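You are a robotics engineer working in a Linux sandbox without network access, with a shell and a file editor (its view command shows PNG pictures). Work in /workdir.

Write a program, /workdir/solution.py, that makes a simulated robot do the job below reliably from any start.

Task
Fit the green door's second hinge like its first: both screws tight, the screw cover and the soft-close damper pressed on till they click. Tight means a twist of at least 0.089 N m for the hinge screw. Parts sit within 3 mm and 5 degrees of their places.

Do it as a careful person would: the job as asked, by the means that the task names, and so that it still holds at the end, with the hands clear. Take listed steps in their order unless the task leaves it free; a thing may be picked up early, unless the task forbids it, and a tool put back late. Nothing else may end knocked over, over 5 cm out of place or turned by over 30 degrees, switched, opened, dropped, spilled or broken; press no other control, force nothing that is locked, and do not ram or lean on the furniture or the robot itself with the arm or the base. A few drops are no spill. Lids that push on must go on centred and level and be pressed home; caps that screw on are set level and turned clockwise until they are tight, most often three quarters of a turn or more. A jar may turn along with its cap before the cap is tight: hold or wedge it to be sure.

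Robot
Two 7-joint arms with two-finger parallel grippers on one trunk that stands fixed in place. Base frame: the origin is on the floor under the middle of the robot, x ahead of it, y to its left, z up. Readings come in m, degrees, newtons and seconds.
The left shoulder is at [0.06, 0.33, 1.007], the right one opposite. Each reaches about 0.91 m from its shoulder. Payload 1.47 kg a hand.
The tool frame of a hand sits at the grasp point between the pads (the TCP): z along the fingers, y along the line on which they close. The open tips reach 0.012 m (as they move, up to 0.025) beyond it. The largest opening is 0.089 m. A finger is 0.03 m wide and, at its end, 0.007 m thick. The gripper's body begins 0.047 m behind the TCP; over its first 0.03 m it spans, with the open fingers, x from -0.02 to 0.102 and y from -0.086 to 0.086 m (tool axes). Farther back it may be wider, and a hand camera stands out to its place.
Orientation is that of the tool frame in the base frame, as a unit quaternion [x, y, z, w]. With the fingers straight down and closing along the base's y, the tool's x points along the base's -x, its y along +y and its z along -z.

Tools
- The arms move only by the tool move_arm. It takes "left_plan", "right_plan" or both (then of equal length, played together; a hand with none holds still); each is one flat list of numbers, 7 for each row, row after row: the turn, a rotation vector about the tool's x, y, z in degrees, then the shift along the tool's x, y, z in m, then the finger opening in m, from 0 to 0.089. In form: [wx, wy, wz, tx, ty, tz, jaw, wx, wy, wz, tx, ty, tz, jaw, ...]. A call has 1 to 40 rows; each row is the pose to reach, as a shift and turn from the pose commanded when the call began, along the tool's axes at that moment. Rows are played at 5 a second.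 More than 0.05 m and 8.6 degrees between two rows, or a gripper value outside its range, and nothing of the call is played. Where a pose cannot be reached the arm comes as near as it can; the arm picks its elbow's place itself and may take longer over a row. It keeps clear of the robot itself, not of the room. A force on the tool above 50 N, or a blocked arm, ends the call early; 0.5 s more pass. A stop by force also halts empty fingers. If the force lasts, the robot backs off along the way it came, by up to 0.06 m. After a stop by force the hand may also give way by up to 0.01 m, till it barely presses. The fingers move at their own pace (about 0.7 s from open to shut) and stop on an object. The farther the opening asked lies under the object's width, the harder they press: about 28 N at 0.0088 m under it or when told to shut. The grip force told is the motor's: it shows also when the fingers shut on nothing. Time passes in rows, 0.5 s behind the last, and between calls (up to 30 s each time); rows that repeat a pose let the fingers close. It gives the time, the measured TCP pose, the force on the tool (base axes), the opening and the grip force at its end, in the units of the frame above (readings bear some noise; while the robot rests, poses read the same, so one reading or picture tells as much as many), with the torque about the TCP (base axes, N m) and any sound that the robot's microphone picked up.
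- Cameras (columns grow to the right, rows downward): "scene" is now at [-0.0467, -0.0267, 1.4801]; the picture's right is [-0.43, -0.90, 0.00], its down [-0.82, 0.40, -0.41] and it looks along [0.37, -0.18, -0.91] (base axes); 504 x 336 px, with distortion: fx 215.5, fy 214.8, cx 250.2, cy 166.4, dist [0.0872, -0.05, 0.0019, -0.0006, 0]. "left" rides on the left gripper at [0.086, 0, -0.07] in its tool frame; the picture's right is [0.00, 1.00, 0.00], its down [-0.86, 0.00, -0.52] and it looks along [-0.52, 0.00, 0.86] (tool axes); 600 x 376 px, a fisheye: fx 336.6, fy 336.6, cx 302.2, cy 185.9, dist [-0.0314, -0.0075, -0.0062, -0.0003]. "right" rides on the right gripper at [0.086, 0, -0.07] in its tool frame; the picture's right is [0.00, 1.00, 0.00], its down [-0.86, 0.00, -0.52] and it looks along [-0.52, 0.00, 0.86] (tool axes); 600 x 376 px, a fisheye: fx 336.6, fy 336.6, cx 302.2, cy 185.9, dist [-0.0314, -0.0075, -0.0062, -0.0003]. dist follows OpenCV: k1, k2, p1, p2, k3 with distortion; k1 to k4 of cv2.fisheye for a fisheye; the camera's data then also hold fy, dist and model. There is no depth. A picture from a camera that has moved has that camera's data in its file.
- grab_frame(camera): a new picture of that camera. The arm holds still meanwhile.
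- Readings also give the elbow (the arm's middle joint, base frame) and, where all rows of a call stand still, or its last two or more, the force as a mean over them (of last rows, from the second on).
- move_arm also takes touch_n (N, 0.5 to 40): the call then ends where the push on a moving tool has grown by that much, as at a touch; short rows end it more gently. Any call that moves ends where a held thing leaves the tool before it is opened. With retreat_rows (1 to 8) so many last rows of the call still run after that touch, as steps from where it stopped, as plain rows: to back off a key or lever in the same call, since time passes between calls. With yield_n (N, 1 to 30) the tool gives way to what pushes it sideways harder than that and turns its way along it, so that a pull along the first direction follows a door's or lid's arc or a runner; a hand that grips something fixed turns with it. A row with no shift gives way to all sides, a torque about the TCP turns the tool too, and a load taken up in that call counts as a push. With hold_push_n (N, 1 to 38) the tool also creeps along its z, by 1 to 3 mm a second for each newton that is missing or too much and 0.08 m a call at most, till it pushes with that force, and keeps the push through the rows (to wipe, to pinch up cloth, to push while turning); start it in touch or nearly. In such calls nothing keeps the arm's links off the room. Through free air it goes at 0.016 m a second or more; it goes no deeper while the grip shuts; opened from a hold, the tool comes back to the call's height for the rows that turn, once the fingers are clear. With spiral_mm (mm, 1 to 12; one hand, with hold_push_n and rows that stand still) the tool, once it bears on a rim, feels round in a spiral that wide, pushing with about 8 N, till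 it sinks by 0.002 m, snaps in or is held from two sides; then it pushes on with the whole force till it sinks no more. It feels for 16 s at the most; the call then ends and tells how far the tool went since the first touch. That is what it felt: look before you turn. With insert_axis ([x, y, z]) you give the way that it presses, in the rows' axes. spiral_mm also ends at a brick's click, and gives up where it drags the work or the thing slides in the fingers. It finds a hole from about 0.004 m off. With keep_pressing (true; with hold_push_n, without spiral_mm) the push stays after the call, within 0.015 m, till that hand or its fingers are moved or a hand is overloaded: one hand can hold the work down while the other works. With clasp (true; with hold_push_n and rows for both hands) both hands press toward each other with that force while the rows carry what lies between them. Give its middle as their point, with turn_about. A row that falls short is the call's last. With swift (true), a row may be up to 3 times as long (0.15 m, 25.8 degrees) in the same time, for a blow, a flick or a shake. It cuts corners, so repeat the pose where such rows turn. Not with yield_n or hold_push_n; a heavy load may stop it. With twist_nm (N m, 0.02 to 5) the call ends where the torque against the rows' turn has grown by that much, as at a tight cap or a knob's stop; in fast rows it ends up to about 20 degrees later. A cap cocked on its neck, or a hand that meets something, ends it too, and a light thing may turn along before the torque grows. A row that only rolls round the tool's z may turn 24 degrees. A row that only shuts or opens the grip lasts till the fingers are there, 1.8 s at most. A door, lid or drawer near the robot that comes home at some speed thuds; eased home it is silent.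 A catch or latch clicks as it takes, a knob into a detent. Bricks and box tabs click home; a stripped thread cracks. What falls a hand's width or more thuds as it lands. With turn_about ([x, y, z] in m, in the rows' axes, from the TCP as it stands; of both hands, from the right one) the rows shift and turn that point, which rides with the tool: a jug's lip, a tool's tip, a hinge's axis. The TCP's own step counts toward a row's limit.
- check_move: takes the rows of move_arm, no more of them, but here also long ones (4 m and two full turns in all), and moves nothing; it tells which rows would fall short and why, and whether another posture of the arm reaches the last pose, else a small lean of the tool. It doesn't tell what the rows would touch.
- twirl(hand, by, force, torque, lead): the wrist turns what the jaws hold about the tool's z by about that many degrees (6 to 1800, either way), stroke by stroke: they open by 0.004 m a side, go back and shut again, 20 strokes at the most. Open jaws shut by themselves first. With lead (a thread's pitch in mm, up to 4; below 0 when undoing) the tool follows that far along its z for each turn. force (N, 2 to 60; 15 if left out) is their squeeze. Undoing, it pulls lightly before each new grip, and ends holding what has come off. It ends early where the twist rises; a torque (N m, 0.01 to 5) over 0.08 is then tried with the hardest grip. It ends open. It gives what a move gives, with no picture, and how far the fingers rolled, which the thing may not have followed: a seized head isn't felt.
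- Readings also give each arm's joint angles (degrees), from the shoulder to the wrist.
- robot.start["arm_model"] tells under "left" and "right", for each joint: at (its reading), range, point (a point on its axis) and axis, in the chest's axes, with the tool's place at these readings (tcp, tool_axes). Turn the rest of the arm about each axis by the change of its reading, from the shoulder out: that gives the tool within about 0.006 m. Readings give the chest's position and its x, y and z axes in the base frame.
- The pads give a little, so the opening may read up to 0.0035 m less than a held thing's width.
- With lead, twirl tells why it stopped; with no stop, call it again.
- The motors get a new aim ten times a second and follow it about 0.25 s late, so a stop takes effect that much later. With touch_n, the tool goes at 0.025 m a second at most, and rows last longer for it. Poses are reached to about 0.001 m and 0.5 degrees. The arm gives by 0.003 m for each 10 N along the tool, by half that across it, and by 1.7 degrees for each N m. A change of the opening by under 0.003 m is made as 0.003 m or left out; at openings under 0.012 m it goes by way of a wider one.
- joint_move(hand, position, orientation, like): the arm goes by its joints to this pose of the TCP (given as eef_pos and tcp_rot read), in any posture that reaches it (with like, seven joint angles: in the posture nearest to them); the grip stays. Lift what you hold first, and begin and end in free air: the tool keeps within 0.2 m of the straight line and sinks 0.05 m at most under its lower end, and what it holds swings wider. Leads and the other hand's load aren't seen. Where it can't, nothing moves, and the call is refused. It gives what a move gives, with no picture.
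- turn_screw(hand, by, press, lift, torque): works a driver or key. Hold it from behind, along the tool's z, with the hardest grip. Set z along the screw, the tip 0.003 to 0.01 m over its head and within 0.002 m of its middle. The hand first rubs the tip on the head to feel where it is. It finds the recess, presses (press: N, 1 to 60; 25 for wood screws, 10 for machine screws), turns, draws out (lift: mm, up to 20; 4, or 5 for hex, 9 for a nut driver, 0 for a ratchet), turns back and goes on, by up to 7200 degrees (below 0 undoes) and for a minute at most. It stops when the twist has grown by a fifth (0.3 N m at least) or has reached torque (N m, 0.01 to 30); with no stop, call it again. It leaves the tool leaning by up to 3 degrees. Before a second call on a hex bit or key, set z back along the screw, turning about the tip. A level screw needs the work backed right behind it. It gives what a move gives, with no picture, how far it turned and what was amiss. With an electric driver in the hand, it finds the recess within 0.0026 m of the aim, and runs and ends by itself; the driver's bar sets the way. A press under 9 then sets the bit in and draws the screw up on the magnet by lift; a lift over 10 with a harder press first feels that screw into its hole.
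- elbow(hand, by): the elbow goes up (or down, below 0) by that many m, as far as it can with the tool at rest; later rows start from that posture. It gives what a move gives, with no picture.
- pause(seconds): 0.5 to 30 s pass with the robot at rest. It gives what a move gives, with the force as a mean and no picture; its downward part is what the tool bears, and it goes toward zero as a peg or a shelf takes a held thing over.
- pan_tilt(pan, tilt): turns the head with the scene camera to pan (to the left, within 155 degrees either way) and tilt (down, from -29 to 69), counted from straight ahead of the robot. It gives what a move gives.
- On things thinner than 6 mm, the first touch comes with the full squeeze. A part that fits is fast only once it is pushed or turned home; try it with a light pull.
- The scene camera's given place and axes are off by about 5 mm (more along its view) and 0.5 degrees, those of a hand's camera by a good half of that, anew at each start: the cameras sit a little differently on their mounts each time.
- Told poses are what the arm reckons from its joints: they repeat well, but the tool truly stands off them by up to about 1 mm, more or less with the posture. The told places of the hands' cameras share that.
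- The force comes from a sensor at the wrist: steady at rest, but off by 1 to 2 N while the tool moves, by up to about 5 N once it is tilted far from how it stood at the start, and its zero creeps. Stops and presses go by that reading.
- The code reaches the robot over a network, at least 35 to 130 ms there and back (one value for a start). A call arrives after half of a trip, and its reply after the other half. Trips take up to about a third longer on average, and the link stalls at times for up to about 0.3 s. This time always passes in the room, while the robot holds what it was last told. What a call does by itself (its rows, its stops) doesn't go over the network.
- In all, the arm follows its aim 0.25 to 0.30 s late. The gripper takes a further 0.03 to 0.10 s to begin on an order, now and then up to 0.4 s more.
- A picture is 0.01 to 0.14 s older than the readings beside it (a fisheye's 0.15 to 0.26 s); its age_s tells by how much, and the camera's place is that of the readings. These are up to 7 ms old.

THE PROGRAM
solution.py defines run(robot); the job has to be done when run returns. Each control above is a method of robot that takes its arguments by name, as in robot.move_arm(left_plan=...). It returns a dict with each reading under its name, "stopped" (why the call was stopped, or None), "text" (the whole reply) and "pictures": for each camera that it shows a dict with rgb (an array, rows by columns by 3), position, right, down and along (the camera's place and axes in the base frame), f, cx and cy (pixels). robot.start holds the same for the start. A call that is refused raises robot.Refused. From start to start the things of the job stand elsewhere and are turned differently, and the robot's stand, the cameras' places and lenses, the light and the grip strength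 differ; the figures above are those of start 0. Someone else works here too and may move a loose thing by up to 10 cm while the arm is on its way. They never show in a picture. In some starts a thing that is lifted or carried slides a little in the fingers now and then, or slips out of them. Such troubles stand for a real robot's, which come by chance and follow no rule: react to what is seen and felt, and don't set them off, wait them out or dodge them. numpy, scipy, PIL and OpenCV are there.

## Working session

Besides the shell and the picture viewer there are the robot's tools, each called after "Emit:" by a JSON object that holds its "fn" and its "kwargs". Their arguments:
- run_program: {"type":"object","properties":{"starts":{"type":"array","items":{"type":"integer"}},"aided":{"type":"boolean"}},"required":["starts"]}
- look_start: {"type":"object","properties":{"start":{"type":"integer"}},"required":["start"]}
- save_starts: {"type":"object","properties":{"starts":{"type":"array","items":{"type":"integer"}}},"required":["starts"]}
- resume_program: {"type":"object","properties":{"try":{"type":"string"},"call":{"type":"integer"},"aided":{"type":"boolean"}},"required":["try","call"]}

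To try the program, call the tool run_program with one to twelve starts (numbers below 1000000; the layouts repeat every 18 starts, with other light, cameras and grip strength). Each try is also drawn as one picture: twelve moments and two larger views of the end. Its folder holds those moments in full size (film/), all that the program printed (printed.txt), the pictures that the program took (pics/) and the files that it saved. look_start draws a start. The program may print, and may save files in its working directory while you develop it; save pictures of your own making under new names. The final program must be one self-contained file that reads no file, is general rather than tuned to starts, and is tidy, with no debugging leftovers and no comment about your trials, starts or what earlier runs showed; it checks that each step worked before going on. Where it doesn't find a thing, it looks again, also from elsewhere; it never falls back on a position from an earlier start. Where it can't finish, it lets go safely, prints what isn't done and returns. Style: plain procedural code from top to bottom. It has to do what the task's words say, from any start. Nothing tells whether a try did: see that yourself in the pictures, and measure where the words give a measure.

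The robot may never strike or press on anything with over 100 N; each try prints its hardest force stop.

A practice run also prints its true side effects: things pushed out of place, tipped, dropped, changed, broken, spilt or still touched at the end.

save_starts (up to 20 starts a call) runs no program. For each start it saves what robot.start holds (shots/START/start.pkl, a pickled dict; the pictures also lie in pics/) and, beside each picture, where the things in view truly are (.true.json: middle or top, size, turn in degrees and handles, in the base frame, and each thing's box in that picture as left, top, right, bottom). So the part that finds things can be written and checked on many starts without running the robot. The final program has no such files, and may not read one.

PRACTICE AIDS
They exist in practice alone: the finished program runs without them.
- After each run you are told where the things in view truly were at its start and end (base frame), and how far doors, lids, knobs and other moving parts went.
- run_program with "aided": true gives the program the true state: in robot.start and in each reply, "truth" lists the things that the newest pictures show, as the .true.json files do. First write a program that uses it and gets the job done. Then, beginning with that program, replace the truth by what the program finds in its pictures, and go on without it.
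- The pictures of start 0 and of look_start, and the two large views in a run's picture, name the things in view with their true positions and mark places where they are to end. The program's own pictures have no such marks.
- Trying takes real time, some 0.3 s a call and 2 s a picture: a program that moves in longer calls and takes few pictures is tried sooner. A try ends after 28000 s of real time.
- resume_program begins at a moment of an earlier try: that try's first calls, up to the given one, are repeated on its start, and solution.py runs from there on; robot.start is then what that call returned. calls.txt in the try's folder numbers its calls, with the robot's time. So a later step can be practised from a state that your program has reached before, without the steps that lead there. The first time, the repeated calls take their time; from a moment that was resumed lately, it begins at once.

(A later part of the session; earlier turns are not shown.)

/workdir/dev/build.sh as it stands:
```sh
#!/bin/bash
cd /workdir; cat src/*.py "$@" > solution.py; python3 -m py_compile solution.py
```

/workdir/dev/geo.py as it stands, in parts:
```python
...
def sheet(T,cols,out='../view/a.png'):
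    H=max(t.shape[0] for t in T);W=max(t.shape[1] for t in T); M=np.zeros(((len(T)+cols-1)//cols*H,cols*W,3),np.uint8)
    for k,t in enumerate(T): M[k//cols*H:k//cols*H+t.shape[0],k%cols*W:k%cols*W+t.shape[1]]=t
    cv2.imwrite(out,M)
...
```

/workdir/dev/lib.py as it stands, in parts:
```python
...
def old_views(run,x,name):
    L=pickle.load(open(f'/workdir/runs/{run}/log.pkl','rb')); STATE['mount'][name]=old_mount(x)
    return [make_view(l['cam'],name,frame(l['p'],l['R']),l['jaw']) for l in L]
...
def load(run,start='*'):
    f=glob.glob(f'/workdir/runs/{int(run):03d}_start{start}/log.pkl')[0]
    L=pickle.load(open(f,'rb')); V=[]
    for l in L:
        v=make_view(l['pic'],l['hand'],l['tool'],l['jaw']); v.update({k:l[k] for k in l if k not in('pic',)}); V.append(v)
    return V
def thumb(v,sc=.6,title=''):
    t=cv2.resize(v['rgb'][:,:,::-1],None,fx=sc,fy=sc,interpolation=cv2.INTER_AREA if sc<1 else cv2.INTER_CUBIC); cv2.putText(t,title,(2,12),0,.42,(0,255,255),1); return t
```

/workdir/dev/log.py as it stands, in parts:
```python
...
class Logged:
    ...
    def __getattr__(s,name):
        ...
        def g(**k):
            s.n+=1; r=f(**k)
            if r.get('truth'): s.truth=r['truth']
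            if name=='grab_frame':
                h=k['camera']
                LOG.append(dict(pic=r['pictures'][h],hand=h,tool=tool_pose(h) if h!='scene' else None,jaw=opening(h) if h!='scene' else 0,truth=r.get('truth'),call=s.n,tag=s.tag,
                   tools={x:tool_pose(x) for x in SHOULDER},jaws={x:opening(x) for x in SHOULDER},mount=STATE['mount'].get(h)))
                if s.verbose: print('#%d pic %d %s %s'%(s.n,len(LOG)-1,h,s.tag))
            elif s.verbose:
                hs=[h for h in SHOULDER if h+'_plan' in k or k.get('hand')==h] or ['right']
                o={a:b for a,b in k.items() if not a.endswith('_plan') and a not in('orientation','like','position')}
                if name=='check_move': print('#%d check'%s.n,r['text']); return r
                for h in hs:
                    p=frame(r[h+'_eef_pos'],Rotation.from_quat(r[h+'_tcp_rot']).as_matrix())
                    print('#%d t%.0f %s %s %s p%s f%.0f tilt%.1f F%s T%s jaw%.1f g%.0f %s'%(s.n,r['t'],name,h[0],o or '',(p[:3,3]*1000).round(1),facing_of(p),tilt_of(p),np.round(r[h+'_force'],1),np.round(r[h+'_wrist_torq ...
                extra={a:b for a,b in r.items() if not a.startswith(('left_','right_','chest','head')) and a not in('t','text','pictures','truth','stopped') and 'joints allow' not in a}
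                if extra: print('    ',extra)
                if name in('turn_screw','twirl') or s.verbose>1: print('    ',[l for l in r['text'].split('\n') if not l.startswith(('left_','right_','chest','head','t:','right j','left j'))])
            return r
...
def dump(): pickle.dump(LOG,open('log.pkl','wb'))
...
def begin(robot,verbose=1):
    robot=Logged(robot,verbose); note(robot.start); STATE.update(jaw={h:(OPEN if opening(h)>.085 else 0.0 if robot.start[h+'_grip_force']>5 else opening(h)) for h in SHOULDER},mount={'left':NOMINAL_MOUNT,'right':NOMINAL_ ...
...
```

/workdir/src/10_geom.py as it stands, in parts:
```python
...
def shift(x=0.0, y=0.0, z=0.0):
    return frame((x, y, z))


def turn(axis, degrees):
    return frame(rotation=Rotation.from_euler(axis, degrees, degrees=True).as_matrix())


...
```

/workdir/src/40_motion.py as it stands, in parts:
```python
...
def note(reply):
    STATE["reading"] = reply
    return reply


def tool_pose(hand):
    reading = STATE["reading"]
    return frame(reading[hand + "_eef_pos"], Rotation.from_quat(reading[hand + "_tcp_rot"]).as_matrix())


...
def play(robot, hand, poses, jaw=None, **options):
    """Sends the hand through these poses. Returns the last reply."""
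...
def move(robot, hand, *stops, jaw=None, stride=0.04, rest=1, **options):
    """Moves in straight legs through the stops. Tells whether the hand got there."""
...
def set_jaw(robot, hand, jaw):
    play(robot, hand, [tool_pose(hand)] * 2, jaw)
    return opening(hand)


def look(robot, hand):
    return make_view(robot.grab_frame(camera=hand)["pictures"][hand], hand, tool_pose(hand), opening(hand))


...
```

Emit:
{"fn": "resume_program", "kwargs": {"try": "012_start0", "call": 74, "aided": true}}

```text
start 0: the program ran to its end; ended at 186 s after 12 calls; force stops 0; side effects: dh block power is still touched; picture: runs/013_start0/film.png
truly, at the start (base frame, m): loose cup hinge middle [0.297, -0.238, 0.752], turned -15.0 degrees; hinge screw middle [0.351, -0.068, 0.743], turned -113.0 degrees; hinge screw middle [0.357, -0.134, 0.743], turned -34.0 degrees; hinge screw cover middle [0.274, -0.059, 0.745], turned 12.0 degrees; soft-close damper middle [0.282, 0.062, 0.751], turned 137.0 degrees; electric cross screwdriver middle [0.469, -0.235, 0.899], turned -91.0 degrees; way bar (green end pushed in: it drives in; red: o middle [0.464, -0.235, 0.848], slid to 0.005 (shut -0.005, open 0.005); electric cross screwdriver shaft middle [0.47, -0.235, 0.795], turned to 0.0 degrees (shut 0.0, open 360.0); tool block middle [0.47, -0.235, 0.775], turned -91.0 degrees; hinge leaflet middle [0.709, -0.015, 0.873], turned -90.0 degrees; handover label middle [0.433, 0.335, 0.8], turned -90.0 degrees; label feeder middle [0.473, 0.335, 0.77], turned -90.0 degrees
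truly, at the end (base frame, m): loose cup hinge middle [0.388, -0.055, 0.767], turned -90.0 degrees; hinge screw cover middle [0.274, -0.059, 0.745], turned 12.0 degrees; soft-close damper middle [0.282, 0.062, 0.751], turned 137.0 degrees; electric cross screwdriver middle [0.393, -0.022, 1.071], turned -90.0 degrees; way bar (green end pushed in: it drives in; red: o middle [0.388, -0.022, 1.021], slid to 0.005 (shut -0.005, open 0.005); electric cross screwdriver shaft middle [0.392, -0.022, 0.967], turned to 0.0 degrees (shut 0.0, open 360.0); tool block middle [0.469, -0.236, 0.775], turned -91.0 degrees; hinge leaflet middle [0.709, -0.015, 0.873], turned -90.0 degrees; handover label middle [0.433, 0.335, 0.8], turned -90.0 degrees; label feeder middle [0.473, 0.335, 0.77], turned -90.0 degrees
truly, parts that move: way bar (green end pushed in: it drives in; red: o slides from -5 (shut) to 5 (open) mm: 5 at the start, 5 to 5 on the way, 5 at the end; electric cross screwdriver shaft turns from 0 (shut) to 360 (open) degrees: 0 at the start, 0 to 0 on the way, 0 at the end; handover box right front ear turns from 90 (shut) to 0 (open) degrees: -0 at the start, -0 to -0 on the way, -0 at the end; handover box front wall turns from 90 (shut) to 0 (open) degrees: 0 at the start, 0 to 0 on the way, 0 at the end; handover box right outer wall turns from 90 (shut) to 0 (open) degrees: -0 at the start, -0 to -0 on the way, -0 at the end; handover box right wall top turns from 90 (shut) to 0 (open) degrees: -0 at the start, -0 to -0 on the way, -0 at the end; handover box right inner wall turns from 90 (shut) to 0 (open) degrees: -0 at the start, -0 to -0 on the way, -0 at the end
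#1 t88 move_arm r  p[ 391.2  -23.3 1071.6] f-0 tilt0.1 F[ 0.   0.1 -2.8] T[ 0.   -0.01  0.  ] jaw41.9 g28 
#2 pic 0 right 
#3 pic 1 left 
[([0.391, -0.023, 0.878], 0)] [([0.392, -0.024, 0.892], [0.0, 0.01, 1.0], 0.0)]
#4 t183 turn_screw r {'hand': 'right', 'by': 360, 'press': 5, 'lift': 0} p[ 393.2  -22.  1068.3] f-0 tilt0.4 F[ 0.2 -0.2 -3.2] T[ 0.03  0.   -0.01] jaw41.9 g28 the bit has found no recess
     {'turned': 0.0}
     ['turned: 0.0', 'stopped: the bit has found no recess']
#5 pic 2 right 
#6 pic 3 left 
[([0.391, -0.023, 0.878], 0)] [([0.392, -0.022, 0.888], [0.01, 0.0, 1.0], 0.0)]
#7 t184 move_arm l  p[399.6  -0.3 870. ] f-110 tilt77.8 F[0.1 0.2 0. ] T[ 0.   -0.03  0.  ] jaw24.8 g0 
     {'heard': 'thud'}
#8 pic 4 right 
#9 pic 5 left 
[([0.358, -0.023, 0.743], 78)] [([0.392, -0.022, 0.888], [0.01, 0.0, 1.0], 0.0)]
#10 t186 move_arm r  p[ 393.3  -21.6 1098.2] f-0 tilt0.4 F[ 0.1  0.  -3.2] T[ 0.01  0.   -0.02] jaw41.9 g27 
#11 pic 6 right 
#12 pic 7 left 
[] [([0.392, -0.022, 0.918], [0.01, 0.0, 1.0], 0.0)]
```

```bash
cd /workdir/dev && ls ../runs/013_start0/ ../runs/013_start0/film; cat > t.py <<'E'
from lib import *
V=load(13,0); W=load(12,0)
def crop(v,u,w,s,k): return cv2.resize(v['rgb'][w-s:w+s,u-s:u+s,::-1],None,fx=k,fy=k,interpolation=cv2.INTER_CUBIC)
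sheet([crop(W[9],291,195,40,6),crop(V[1],291,195,40,6),crop(V[3],291,195,40,6),crop(W[12],288,100,40,6),crop(V[5],288,190,40,6),crop(V[0],298,120,40,6)],3)
E
python3 t.py
```

```text
../runs/013_start0/:
calls.txt
film
film.png
log.pkl
pics
printed.txt
solution.py

../runs/013_start0/film:
00_51s.png
01_60s.png
02_60s.png
03_65s.png
04_72s.png
05_72s.png
06_77s.png
07_77s.png
08_84s.png
09_183s.png
10_183s.png
11_186s.png
```

View /workdir/view/a.png

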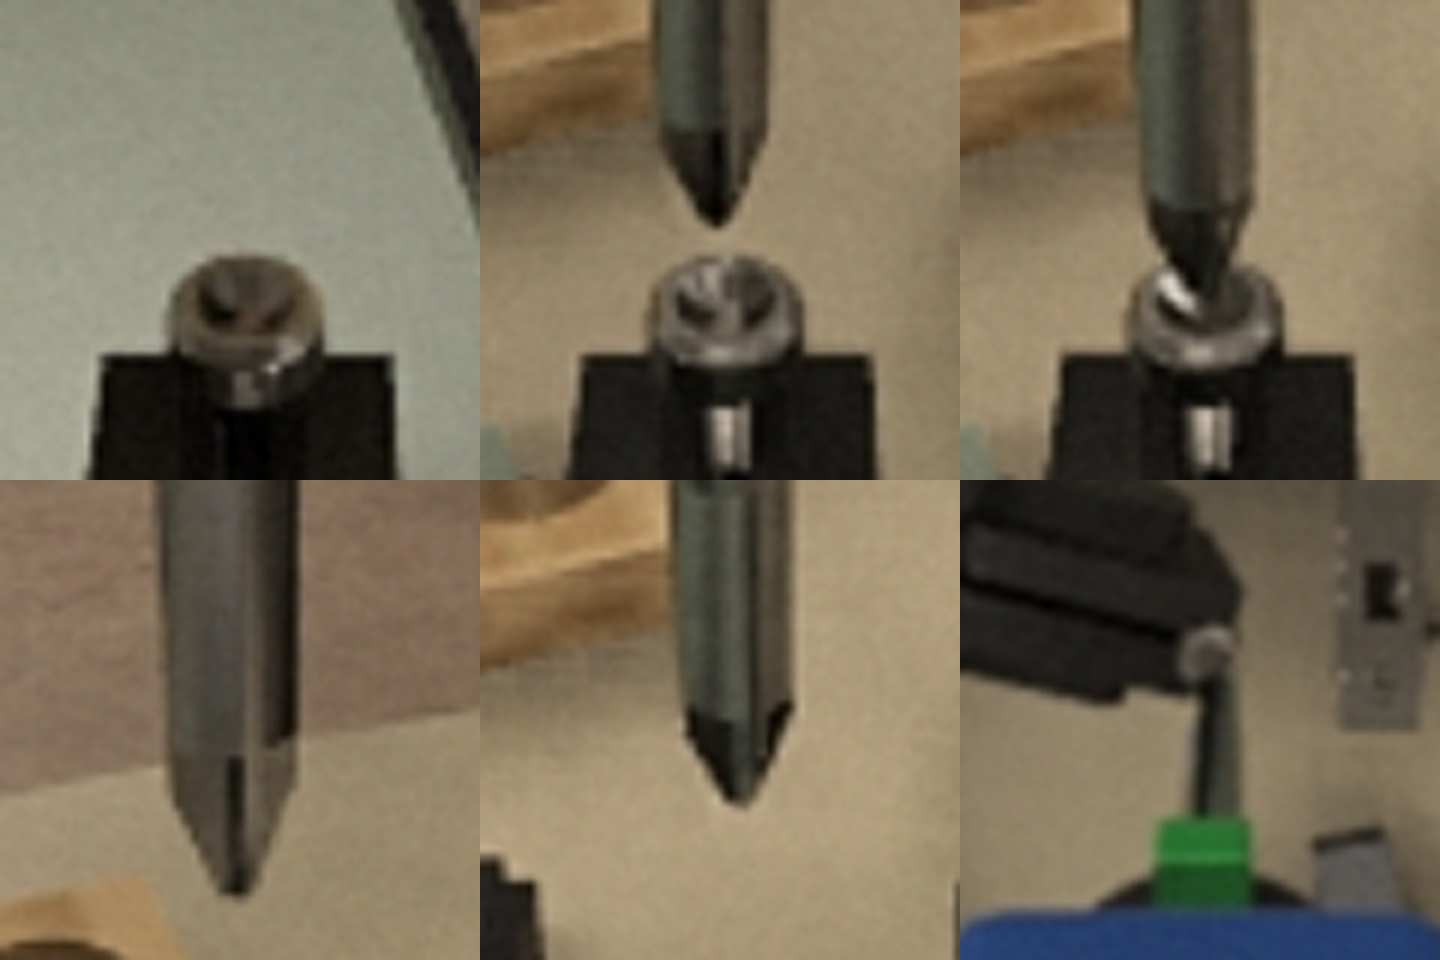

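View /workdir/runs/013_start0/film.png

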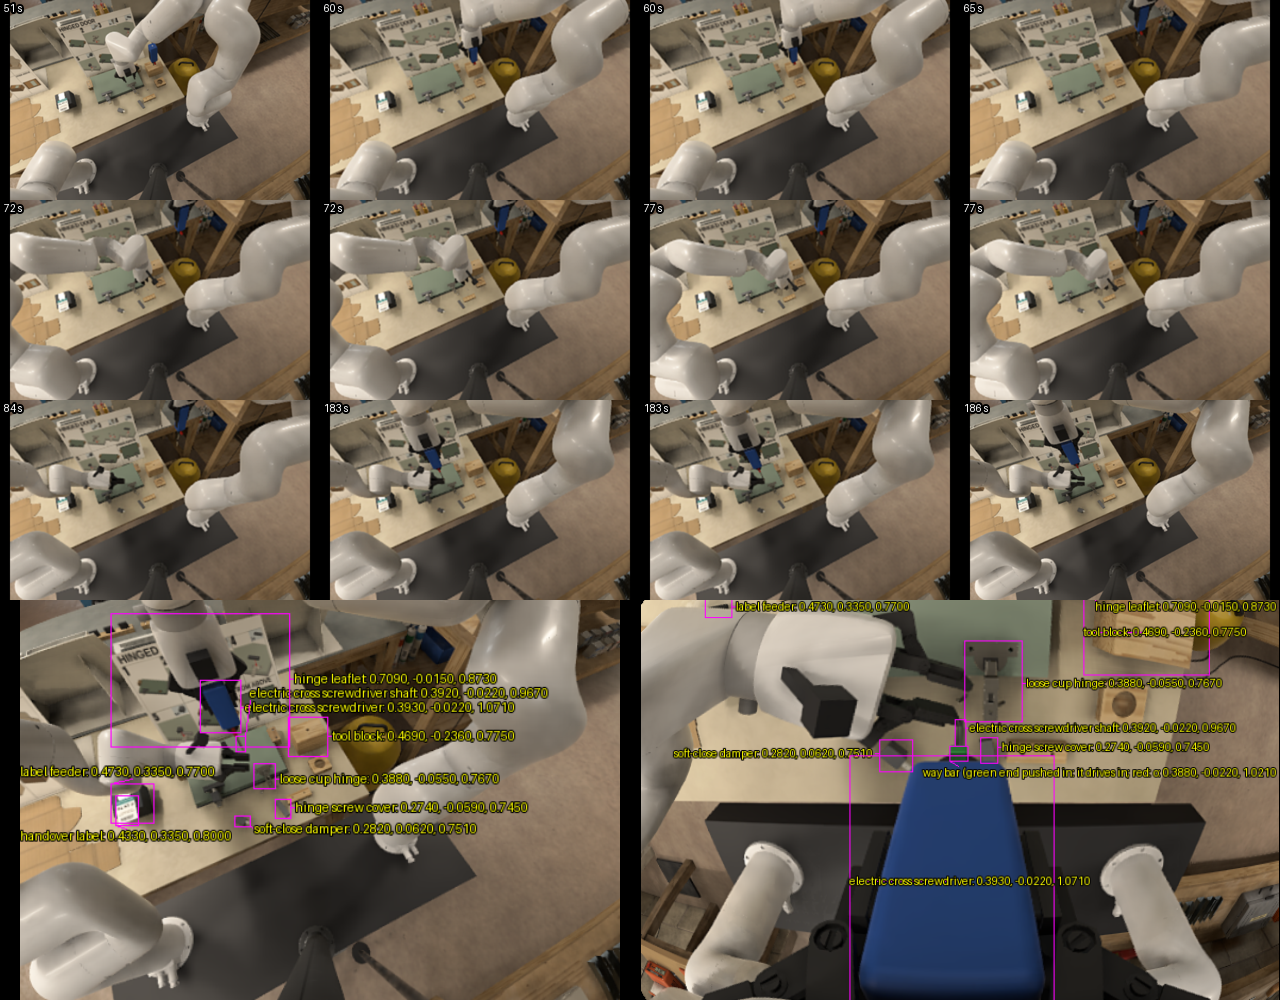

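```bash
cd /workdir && cat > dev/ex4.py <<'E'
def run(robot):
    robot=begin(robot,1)
    try: go(robot)
    finally: dump()
def go(robot):
    def both():
        look(robot,'left'); print([(t['centre'],t['tilt'],t['yaw']) for t in T(robot,'hinge screw')],[(t['pivot'],t['now']) for t in T(robot,'electric cross screwdriver shaft')])
    h='right'
    play(robot,h,[shift(0,0,-.002*k)@tool_pose(h) for k in range(1,8)],touch_n=2); both()
    play(robot,h,[tool_pose(h)]*8,hold_push_n=4,keep_pressing=True); both()
    for k in range(6):
        play(robot,h,[tool_pose(h)@turn('z',5*k) for k in (1,2,3,3,3)],hold_push_n=4,keep_pressing=True); both()
    play(robot,h,[shift(0,0,.0015)@tool_pose(h)]*2); both()
    set_jaw(robot,'left',.025); both()
    move(robot,'right',shift(0,0,.02)@tool_pose('right')); both(); look(robot,'right')
E
dev/build.sh dev/log.py dev/ex4.py; cat > dev/c.py <<'E'
from lib import *
V=load(sys.argv[1],sys.argv[2]); u,w,s,k=[int(x) for x in sys.argv[3].split(',')]; idx=[int(i) for i in sys.argv[4].split(',')] if len(sys.argv)>4 else range(len(V))
T=[]
for i in idx:
    t=cv2.resize((255*(V[i]['rgb'][max(w-s,0):w+s,u-s:u+s,::-1]/255.)**.7).astype(np.uint8),None,fx=k,fy=k,interpolation=cv2.INTER_CUBIC); cv2.putText(t,str(i),(2,12),0,.45,(0,255,255),1); T.append(t)
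sheet(T,1500//(2*s*k))
E
```

```text
(no output)
```

Emit:
{"fn": "resume_program", "kwargs": {"try": "013_start0", "call": 77, "aided": true}}

```text
start 0: the program ran to its end; ended at 108 s after 23 calls; force stops 0; side effects: dh block power is still touched; picture: runs/014_start0/film.png
truly, at the start (base frame, m): loose cup hinge middle [0.297, -0.238, 0.752], turned -15.0 degrees; hinge screw middle [0.351, -0.068, 0.743], turned -113.0 degrees; hinge screw middle [0.357, -0.134, 0.743], turned -34.0 degrees; hinge screw cover middle [0.274, -0.059, 0.745], turned 12.0 degrees; soft-close damper middle [0.282, 0.062, 0.751], turned 137.0 degrees; electric cross screwdriver middle [0.469, -0.235, 0.899], turned -91.0 degrees; way bar (green end pushed in: it drives in; red: o middle [0.464, -0.235, 0.848], slid to 0.005 (shut -0.005, open 0.005); electric cross screwdriver shaft middle [0.47, -0.235, 0.795], turned to 0.0 degrees (shut 0.0, open 360.0); tool block middle [0.47, -0.235, 0.775], turned -91.0 degrees; hinge leaflet middle [0.709, -0.015, 0.873], turned -90.0 degrees; handover label middle [0.433, 0.335, 0.8], turned -90.0 degrees; label feeder middle [0.473, 0.335, 0.77], turned -90.0 degrees
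truly, at the end (base frame, m): loose cup hinge middle [0.388, -0.055, 0.767], turned -90.0 degrees; hinge screw middle [0.351, -0.068, 0.743], turned -113.0 degrees; hinge screw middle [0.358, -0.05, 0.743], turned -9.0 degrees; hinge screw cover middle [0.274, -0.059, 0.745], turned 12.0 degrees; soft-close damper middle [0.282, 0.062, 0.751], turned 137.0 degrees; electric cross screwdriver middle [0.391, -0.023, 1.054], turned 180.0 degrees; way bar (green end pushed in: it drives in; red: o middle [0.391, -0.018, 1.004], slid to 0.005 (shut -0.005, open 0.005); electric cross screwdriver shaft middle [0.391, -0.023, 0.95], turned to 0.0 degrees (shut 0.0, open 360.0); tool block middle [0.469, -0.236, 0.775], turned -91.0 degrees; hinge leaflet middle [0.709, -0.015, 0.873], turned -90.0 degrees; handover label middle [0.433, 0.335, 0.8], turned -90.0 degrees; label feeder middle [0.473, 0.335, 0.77], turned -90.0 degrees
truly, parts that move: way bar (green end pushed in: it drives in; red: o slides from -5 (shut) to 5 (open) mm: 5 at the start, 5 to 5 on the way, 5 at the end; electric cross screwdriver shaft turns from 0 (shut) to 360 (open) degrees: 0 at the start, 0 to 0 on the way, 0 at the end
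tool got
     {'stopped in row 7 (right hand)': "the force on the tool changed by as much as was asked; the commanded pose now lies on the row's line, as far along as the tool got"}
#2 pic 0 left 
[([0.392, -0.023, 0.877], 0, 61.0)] [([0.392, -0.023, 0.883], 0.0)]
#3 t93 move_arm r {'hold_push_n': 4, 'keep_pressing': True} p[ 391.9  -22.5 1062.6] f-0 tilt0.1 F[-0.5  0.2  1.6] T[0.05 0.   0.  ] jaw41.9 g28 
#4 pic 1 left 
[([0.392, -0.023, 0.876], 0, 62.0)] [([0.392, -0.023, 0.882], 0.0)]
#5 t95 move_arm r {'hold_push_n': 4, 'keep_pressing': True} p[ 392.1  -22.7 1062.4] f-15 tilt0.2 F[-0.3  0.   1.6] T[ 0.03 -0.01  0.  ] jaw41.9 g28 
#6 pic 2 left 
[([0.392, -0.023, 0.876], 0, 62.0)] [([0.392, -0.023, 0.882], 0.0)]
#7 t96 move_arm r {'hold_push_n': 4, 'keep_pressing': True} p[ 392.   -23.2 1062. ] f-30 tilt0.3 F[ 0.3  0.3 -0.5] T[ 0.07 -0.06  0.  ] jaw41.9 g28 
#8 pic 3 left 
[([0.392, -0.023, 0.877], 0, 63.0)] [([0.392, -0.023, 0.882], 0.0)]
#9 t98 move_arm r {'hold_push_n': 4, 'keep_pressing': True} p[ 391.8  -23.3 1061.5] f-45 tilt0.5 F[0.6 1.  0.6] T[ 0.2  -0.17  0.  ] jaw41.9 g28 
#10 pic 4 left 
[([0.392, -0.023, 0.876], 2, 49.0)] [([0.392, -0.023, 0.881], 0.0)]
#11 t100 move_arm r {'hold_push_n': 4, 'keep_pressing': True} p[ 392.3  -23.  1061.3] f-60 tilt0.3 F[0.3 1.3 1.1] T[ 0.28 -0.16  0.01] jaw41.9 g28 
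#12 pic 5 left 
[([0.392, -0.022, 0.876], 4, 35.0)] [([0.392, -0.023, 0.881], 0.0)]
#13 t102 move_arm r {'hold_push_n': 4, 'keep_pressing': True} p[ 392.3  -22.7 1061.6] f-75 tilt0.2 F[0.4 0.9 0.2] T[ 0.19 -0.13  0.02] jaw41.9 g28 
#14 pic 6 left 
[([0.392, -0.022, 0.876], 4, 21.0)] [([0.392, -0.023, 0.881], 0.0)]
#15 t104 move_arm r {'hold_push_n': 4, 'keep_pressing': True} p[ 391.9  -23.  1061.4] f-90 tilt0.4 F[0.6 0.2 1.2] T[ 0.03 -0.13  0.01] jaw41.9 g28 
#16 pic 7 left 
[([0.392, -0.022, 0.876], 5, 5.0)] [([0.392, -0.023, 0.881], 0.0)]
#17 t105 move_arm r  p[ 392.   -22.6 1061.9] f-90 tilt0.3 F[ 0.4  0.2 -0.8] T[-0.02 -0.15  0.01] jaw41.9 g28 
#18 pic 8 left 
[([0.392, -0.022, 0.876], 5, 5.0)] [([0.392, -0.023, 0.881], 0.0)]
#19 t106 move_arm l  p[400.   -0.1 869.2] f-110 tilt77.7 F[0.1 0.3 0. ] T[ 0.   -0.03  0.01] jaw24.8 g0 
     {'heard': 'thud'}
#20 pic 9 left 
[([0.358, -0.05, 0.743], 78, -9.0)] [([0.391, -0.023, 0.881], 0.0)]
#21 t107 move_arm r  p[ 391.4  -23.2 1081.2] f-90 tilt0.2 F[-0.4  0.1 -3. ] T[-0.02 -0.07 -0.01] jaw41.9 g28 
#22 pic 10 left 
[([0.358, -0.05, 0.743], 78, -9.0)] [([0.391, -0.023, 0.901], 0.0)]
#23 pic 11 right
```

```bash
cd /workdir/dev && python3 c.py 14 0 291,200,36,4 0,1,2,3,4,5,6,7,8,9; head -3 ../runs/014_start0/printed.txt
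```

```text
#1 t91 move_arm r {'touch_n': 2} p[ 391.7  -22.5 1063.6] f-0 tilt0.1 F[-0.3  0.  -2.5] T[0.07 0.01 0.  ] jaw41.9 g28 stopped in row 7 (right hand): the force on the tool changed by as much as was asked; the commanded pose now lies on the row's line, as far along as the tool got
     {'stopped in row 7 (right hand)': "the force on the tool changed by as much as was asked; the commanded pose now lies on the row's line, as far along as the tool got"}
#2 pic 0 left 
```

View /workdir/view/a.png

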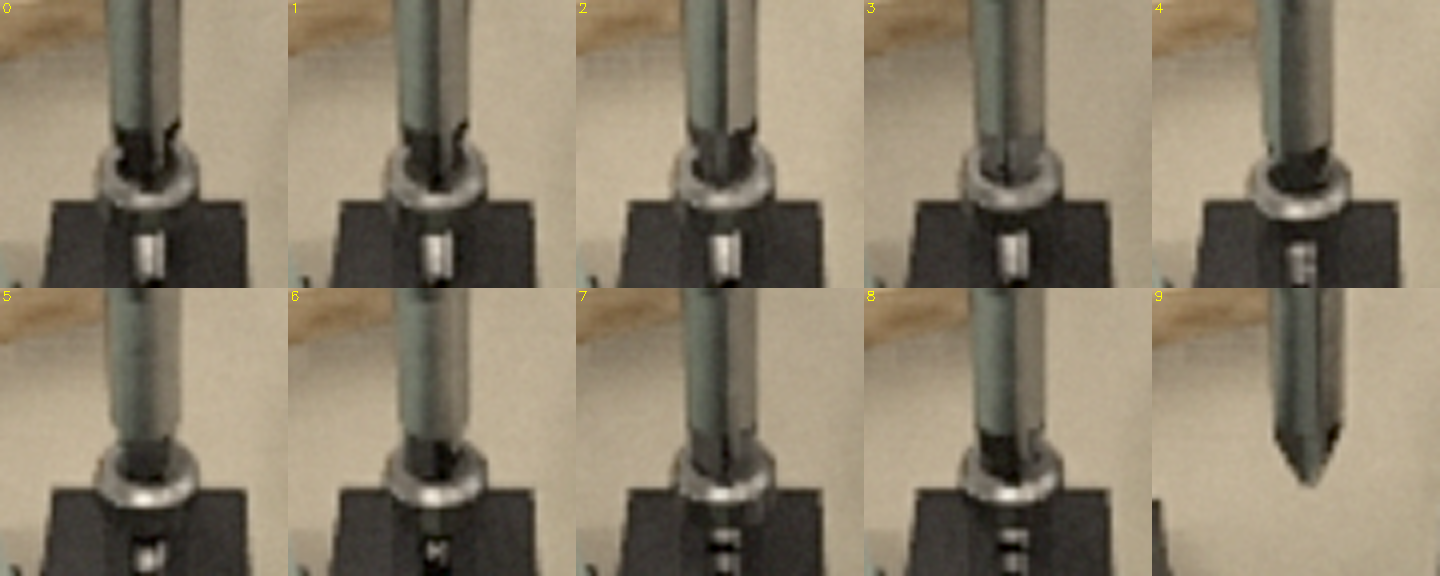

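```bash
cd /workdir && ls runs runs/00[1-5]*/pics | head -120 | tr '\n' ' '; cd dev; cat > t.py <<'E'
from lib import *
A=old_views('003_start0',np.load('x003_tool.npy'),'a')
sheet([thumb(v,.3,str(i)) for i,v in enumerate(A)],8)
E
python3 t.py
```

```text
runs: 002_start0 003_start0 004_start14 005_start1 006_start0 006_start1 006_start2 006_start3 006_start4 006_start5 006_start6 006_start7 006_start8 007_start10 007_start11 007_start12 007_start13 007_start14 007_start15 007_start16 007_start17 007_start9 008_start0 009_start0 010_start0 011_start0 012_start0 013_start0 014_start0  runs/002_start0/pics: 000_left.json 000_left.png 000_right.json 000_right.png 000_scene.json 000_scene.png 005_right.json 005_right.png 007_right.json 007_right.png 009_right.json 009_right.png 011_right.json 011_right.png 014_right.json 014_right.png 016_right.json 016_right.png 018_right.json 018_right.png 021_right.json 021_right.png 023_right.json 023_right.png 025_right.json 025_right.png 028_right.json 028_right.png 030_right.json 030_right.png 033_right.json 033_right.png 035_right.json 035_right.png 037_right.json 037_right.png 040_right.json 040_right.png 042_right.json 042_right.png 044_right.json 044_right.png 047_right.json 047_right.png 049_right.json 049_right.png 050_scene.json 050_scene.png  runs/003_start0/pics: 000_left.json 000_left.png 000_right.json 000_right.png 000_scene.json 000_scene.png 004_scene.json 004_scene.png 006_right.json 006_right.png 008_right.json 008_right.png 011_right.json 011_right.png 013_right.json 013_right.png 015_right.json 015_right.png 018_right.json 018_right.png 020_right.json 020_right.png 023_right.json 023_right.png 025_right.json 025_right.png 027_right.json 027_right.png 030_right.json 030_right.png 032_right.json 032_right.png 034_right.json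 034_right.png 037_right.json 037_right.png 039_right.json 039_right.png 
```

View /workdir/view/a.png

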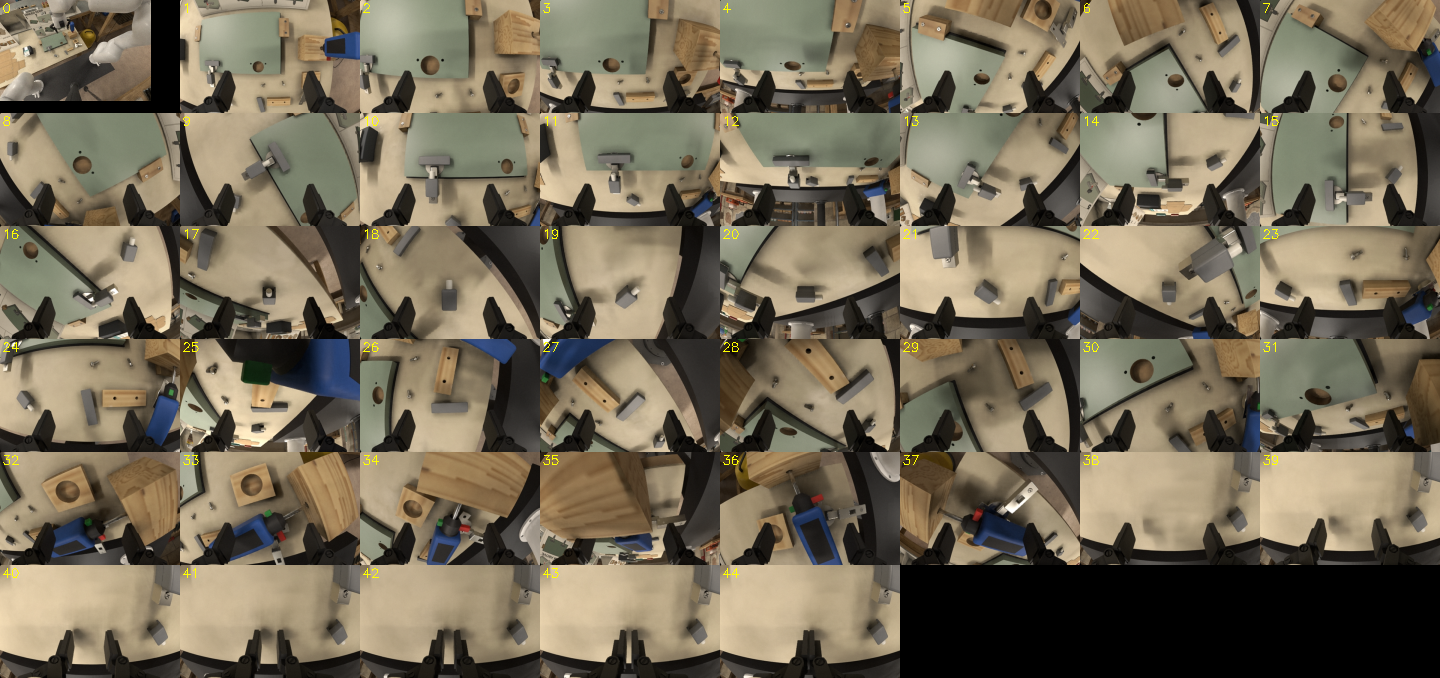

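```bash
cd /workdir/dev && cat > t.py <<'E'
from lib import *
F=sorted(glob.glob('../runs/002_start0/pics/*.png'))
T=[]
for f in F:
    t=cv2.resize(cv2.imread(f),(200,125),interpolation=cv2.INTER_AREA); cv2.putText(t,f.split('/')[-1],(2,12),0,.4,(0,255,255),1); T.append(t)
sheet(T,7)
E
python3 t.py
```

```text
(no output)
```

View /workdir/view/a.png

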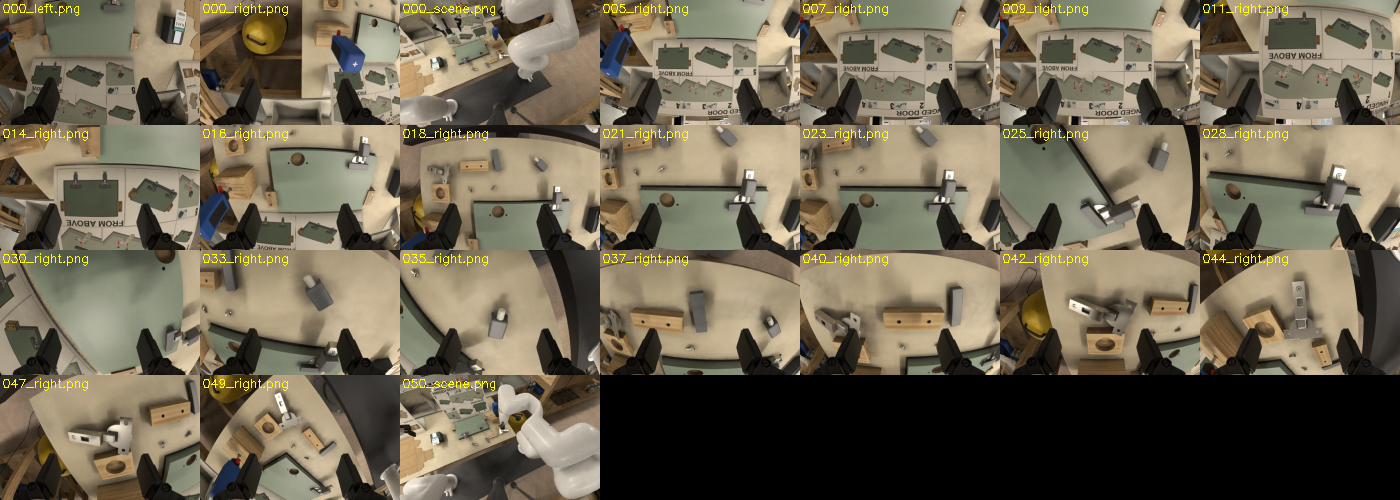

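```bash
cd /workdir/dev && cat > t.py <<'E'
from lib import *
T=[cv2.resize(cv2.imread('../runs/002_start0/pics/%s_right.png'%n)[::-1,::-1][0:330,60:560],None,fx=2.6,fy=2.6,interpolation=cv2.INTER_CUBIC) for n in('011',)]
sheet(T,1)
E
python3 t.py
```

```text
(no output)
```

View /workdir/view/a.png

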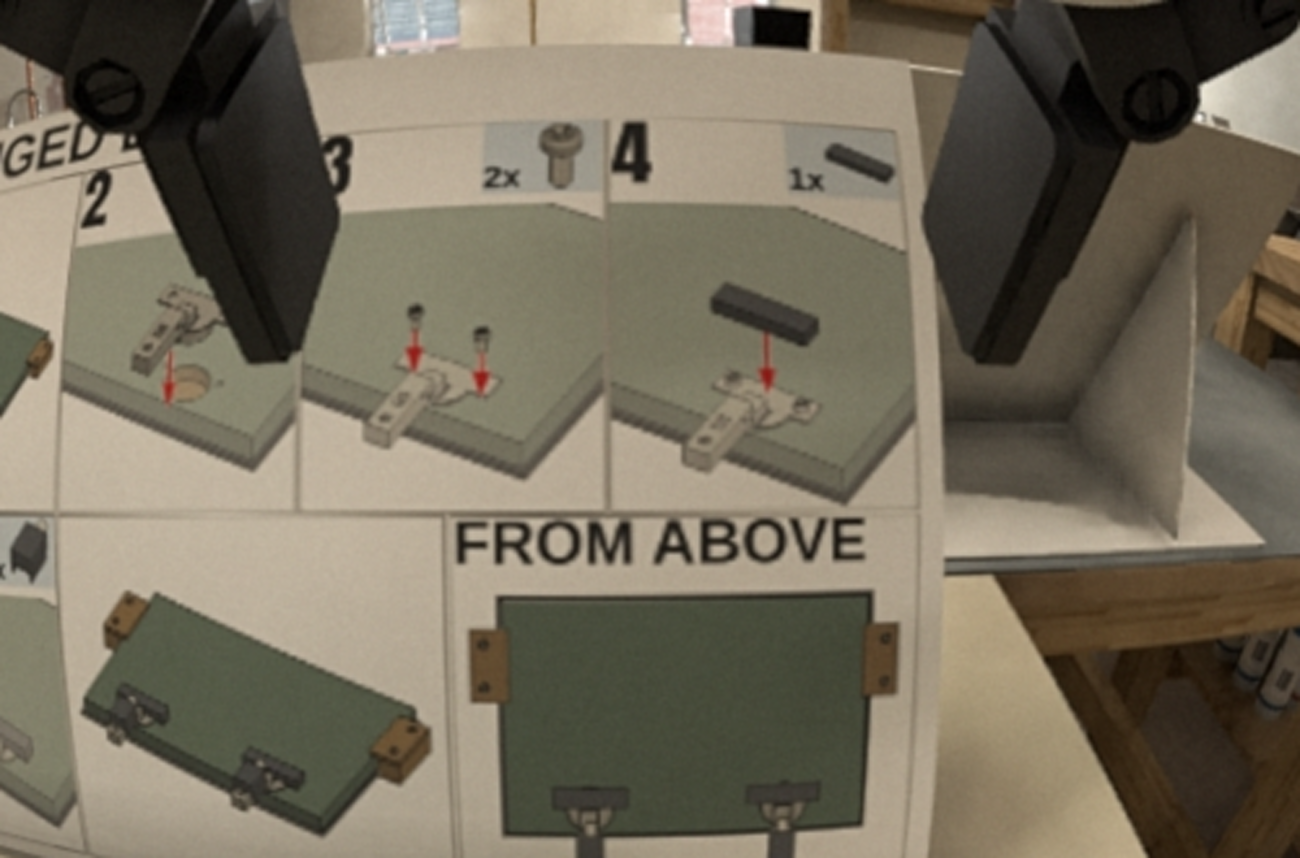

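```bash
cd /workdir && sed -i "s/'truth','stopped') and 'joints allow' not in a}/'truth','stopped') and 'joints allow' not in a and not a.startswith('stopped')}/; s/r\['stopped'\] or ''))/(r['stopped'] or '')[:70]))/" dev/log.py && cat > dev/ex4.py <<'E'
def run(robot):
    robot=begin(robot,1)
    try: go(robot)
    finally: dump()
def go(robot):
    def both():
        look(robot,'left'); print([(t['centre'],t['tilt'],t['yaw']) for t in T(robot,'hinge screw')],[(t['pivot'],t['now']) for t in T(robot,'electric cross screwdriver shaft')])
    h='right'
    move(robot,h,shift(0,.0007,0)@tool_pose(h)@turn('z',28)); both()
    note(robot.turn_screw(hand='right',by=360,press=6,lift=0)); both()
    set_jaw(robot,'left',.013); both()
    move(robot,'right',shift(0,0,.02)@tool_pose('right')); both(); look(robot,'right')
E
dev/build.sh dev/log.py dev/ex4.py
```

```text
(no output)
```

Emit:
{"fn": "resume_program", "kwargs": {"try": "013_start0", "call": 77, "aided": true}}

```text
start 0: the program ran to its end; ended at 120 s after 9 calls; force stops 0; side effects: dh block power is still touched; picture: runs/015_start0/film.png
truly, at the start (base frame, m): loose cup hinge middle [0.297, -0.238, 0.752], turned -15.0 degrees; hinge screw middle [0.351, -0.068, 0.743], turned -113.0 degrees; hinge screw middle [0.357, -0.134, 0.743], turned -34.0 degrees; hinge screw cover middle [0.274, -0.059, 0.745], turned 12.0 degrees; soft-close damper middle [0.282, 0.062, 0.751], turned 137.0 degrees; electric cross screwdriver middle [0.469, -0.235, 0.899], turned -91.0 degrees; way bar (green end pushed in: it drives in; red: o middle [0.464, -0.235, 0.848], slid to 0.005 (shut -0.005, open 0.005); electric cross screwdriver shaft middle [0.47, -0.235, 0.795], turned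 to 0.0 degrees (shut 0.0, open 360.0); tool block middle [0.47, -0.235, 0.775], turned -91.0 degrees; hinge leaflet middle [0.709, -0.015, 0.873], turned -90.0 degrees; handover label middle [0.433, 0.335, 0.8], turned -90.0 degrees; label feeder middle [0.473, 0.335, 0.77], turned -90.0 degrees
truly, at the end (base frame, m): loose cup hinge middle [0.388, -0.055, 0.767], turned -90.0 degrees; hinge screw cover middle [0.274, -0.059, 0.745], turned 12.0 degrees; soft-close damper middle [0.282, 0.062, 0.751], turned 137.0 degrees; electric cross screwdriver middle [0.39, -0.027, 1.054], turned -118.0 degrees; way bar (green end pushed in: it drives in; red: o middle [0.385, -0.025, 1.003], slid to 0.005 (shut -0.005, open 0.005); electric cross screwdriver shaft middle [0.389, -0.028, 0.95], turned to -265.0 degrees (shut 0.0, open 360.0); tool block middle [0.469, -0.236, 0.775], turned -91.0 degrees; hinge leaflet middle [0.709, -0.015, 0.873], turned -90.0 degrees; handover label middle [0.433, 0.335, 0.8], turned -90.0 degrees; label feeder middle [0.473, 0.335, 0.77], turned -90.0 degrees
truly, parts that move: way bar (green end pushed in: it drives in; red: o slides from -5 (shut) to 5 (open) mm: 5 at the start, 5 to 5 on the way, 5 at the end; electric cross screwdriver shaft turns from 0 (shut) to 360 (open) degrees: 0 at the start, -265 to 0 on the way, -265 at the end
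#1 t90 move_arm r  p[ 391.7  -22.4 1071.6] f-28 tilt0.0 F[-0.1  0.  -2.8] T[-0.01 -0.04 -0.01] jaw41.9 g28 
#2 pic 0 left 
[([0.391, -0.023, 0.878], 0, 61.0)] [([0.391, -0.023, 0.891], 0.0)]
#3 t118 turn_screw r {'hand': 'right', 'by': 360, 'press': 6, 'lift': 0} p[ 389.8  -26.7 1060.9] f-28 tilt0.2 F[ 0.1  0.1 -3.4] T[-0.01  0.   -0.01] jaw41.9 g28 it turns freely and follows no thread
     {'turned': 0.0}
     ['turned: 0.0', 'stopped: it turns freely and follows no thread']
#4 pic 1 left 
[([0.389, -0.026, 0.875], 13, 157.0)] [([0.389, -0.028, 0.881], -265.0)]
#5 t119 move_arm l  p[399.6  -0.2 870.2] f-110 tilt77.8 F[ 0.2  0.4 -0.1] T[-0.01 -0.02  0.  ] jaw12.8 g0 
     {'heard': 'thud'}
#6 pic 2 left 
[([0.371, -0.068, 0.743], 78, -30.0)] [([0.389, -0.028, 0.881], -265.0)]
#7 t120 move_arm r  p[ 389.7  -27.  1081. ] f-28 tilt0.1 F[-0.1  0.2 -3.1] T[-0.01 -0.03 -0.01] jaw41.9 g28 
#8 pic 3 left 
[([0.371, -0.068, 0.743], 78, -30.0)] [([0.389, -0.028, 0.901], -265.0)]
#9 pic 4 right
```

```bash
cd /workdir && cat > dev/ex4.py <<'E'
def run(robot):
    robot=begin(robot,1)
    try: go(robot)
    finally: dump()
def go(robot):
    def both():
        look(robot,'left'); print([(t['centre'],t['tilt'],t['yaw']) for t in T(robot,'hinge screw')],[(t['pivot'],t['now']) for t in T(robot,'electric cross screwdriver shaft')])
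    h='right'
    play(robot,h,[shift(0,0,-.002*k)@tool_pose(h) for k in range(1,8)],touch_n=2); both()
    play(robot,h,[tool_pose(h)]*12,hold_push_n=4,keep_pressing=True); both()
    set_jaw(robot,'left',.0072); both()
    note(robot.pause(seconds=1)); both()
    move(robot,'right',shift(0,0,.006)@tool_pose('right')); both()
    note(robot.turn_screw(hand='right',by=360,press=5,lift=15)); both()
    look(robot,'right')
E
dev/build.sh dev/log.py dev/ex4.py
```

```text
(no output)
```

Emit:
{"fn": "resume_program", "kwargs": {"try": "015_start0", "call": 79, "aided": true}}

```text
start 0: the program ran to its end; ended at 194 s after 13 calls; force stops 0; side effects: dh block power is still touched; picture: runs/016_start0/film.png
truly, at the start (base frame, m): loose cup hinge middle [0.297, -0.238, 0.752], turned -15.0 degrees; hinge screw middle [0.351, -0.068, 0.743], turned -113.0 degrees; hinge screw middle [0.357, -0.134, 0.743], turned -34.0 degrees; hinge screw cover middle [0.274, -0.059, 0.745], turned 12.0 degrees; soft-close damper middle [0.282, 0.062, 0.751], turned 137.0 degrees; electric cross screwdriver middle [0.469, -0.235, 0.899], turned -91.0 degrees; way bar (green end pushed in: it drives in; red: o middle [0.464, -0.235, 0.848], slid to 0.005 (shut -0.005, open 0.005); electric cross screwdriver shaft middle [0.47, -0.235, 0.795], turned to 0.0 degrees (shut 0.0, open 360.0); tool block middle [0.47, -0.235, 0.775], turned -91.0 degrees; hinge leaflet middle [0.709, -0.015, 0.873], turned -90.0 degrees; handover label middle [0.433, 0.335, 0.8], turned -90.0 degrees; label feeder middle [0.473, 0.335, 0.77], turned -90.0 degrees
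truly, at the end (base frame, m): loose cup hinge middle [0.388, -0.055, 0.767], turned -90.0 degrees; hinge screw middle [0.351, -0.068, 0.743], turned -113.0 degrees; hinge screw middle [0.298, -0.009, 0.748], turned 105.0 degrees; hinge screw cover middle [0.274, -0.059, 0.745], turned 12.0 degrees; soft-close damper middle [0.282, 0.062, 0.751], turned 137.0 degrees; electric cross screwdriver middle [0.393, -0.02, 0.961], turned -118.0 degrees; electric cross screwdriver shaft middle [0.393, -0.02, 0.857], turned to -85.3 degrees (shut 0.0, open 360.0); way bar (green end pushed in: it drives in; red: o middle [0.389, -0.018, 0.91], slid to 0.005 (shut -0.005, open 0.005); tool block middle [0.469, -0.236, 0.775], turned -91.0 degrees; hinge leaflet middle [0.709, -0.015, 0.873], turned -90.0 degrees; handover label middle [0.433, 0.335, 0.8], turned -90.0 degrees; label feeder middle [0.473, 0.335, 0.77], turned -90.0 degrees
truly, parts that move: way bar (green end pushed in: it drives in; red: o slides from -5 (shut) to 5 (open) mm: 5 at the start, 5 to 5 on the way, 5 at the end; electric cross screwdriver shaft turns from 0 (shut) to 360 (open) degrees: 0 at the start, -85.3 to 0 on the way, -85.3 at the end
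#1 t93 move_arm r {'touch_n': 2} p[ 392.2  -22.2 1062.2] f-28 tilt0.0 F[ 0.1  0.2 -2.3] T[0.   0.01 0.  ] jaw41.9 g28 stopped in row 7 (right hand): the force on the tool changed by as muc
#2 pic 0 left 
[([0.392, -0.023, 0.877], 0, 62.0)] [([0.392, -0.023, 0.882], 0.0)]
#3 t96 move_arm r {'hold_push_n': 4, 'keep_pressing': True} p[ 391.8  -22.5 1061.7] f-28 tilt0.2 F[0.  0.3 0.5] T[ 0.03 -0.11  0.01] jaw41.9 g28 
#4 pic 1 left 
[([0.392, -0.023, 0.876], 0, 62.0)] [([0.392, -0.023, 0.881], 0.0)]
#5 t97 move_arm l  p[399.9  -0.  869.4] f-110 tilt77.6 F[ 0.5  0.3 -1.9] T[ 0.04 -0.03 -0.02] jaw7.9 g0 
#6 pic 2 left 
[([0.391, -0.023, 0.875], 13, 61.0)] [([0.391, -0.024, 0.88], 0.0)]
#7 t99 pause r {'seconds': 1} p[ 391.7  -22.7 1059.6] f-28 tilt0.1 F[-0.2 -0.4  0.5] T[-0.02  0.04  0.01] jaw41.9 g28 
#8 pic 3 left 
[([0.391, -0.023, 0.874], 14, 61.0)] [([0.391, -0.024, 0.879], 0.0)]
#9 t100 move_arm r  p[ 391.8  -22.2 1064.2] f-28 tilt0.0 F[-0.1 -0.1 -3.3] T[ 0.03 -0.03  0.  ] jaw41.9 g28 
#10 pic 4 left 
[([0.391, -0.022, 0.876], 14, 63.0)] [([0.391, -0.023, 0.884], 0.0)]
#11 t194 turn_screw r {'hand': 'right', 'by': 360, 'press': 5, 'lift': 15} p[393.6 -19.8 988.3] f-28 tilt0.0 F[-0.1  0.2 -3.2] T[-0.02 -0.05 -0.01] jaw41.9 g28 the bit has found no recess
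     {'heard': 'thud', 'turned': 0.0}
     ['heard: thud', 'turned: 0.0', 'stopped: the bit has found no recess']
#12 pic 5 left 
[([0.298, -0.009, 0.748], 180, 105.0)] [([0.393, -0.021, 0.808], -85.3)]
#13 pic 6 right
```

```bash
cd /workdir && cat > dev/ex4.py <<'E'
def run(robot):
    robot=begin(robot,1)
    try: go(robot)
    finally: dump()
def go(robot):
    def both():
        look(robot,'left'); print([(t['centre'],t['tilt'],t['yaw']) for t in T(robot,'hinge screw')],[(t['pivot'],t['now']) for t in T(robot,'electric cross screwdriver shaft')])
    h='right'
    play(robot,h,[shift(0,0,.0002)@tool_pose(h)]*3); both()
    note(robot.pause(seconds=1))
    set_jaw(robot,'left',.02); both()
    move(robot,'right',shift(0,0,.02)@tool_pose('right')); both()
    look(robot,'right')
E
dev/build.sh dev/log.py dev/ex4.py
```

```text
(no output)
```

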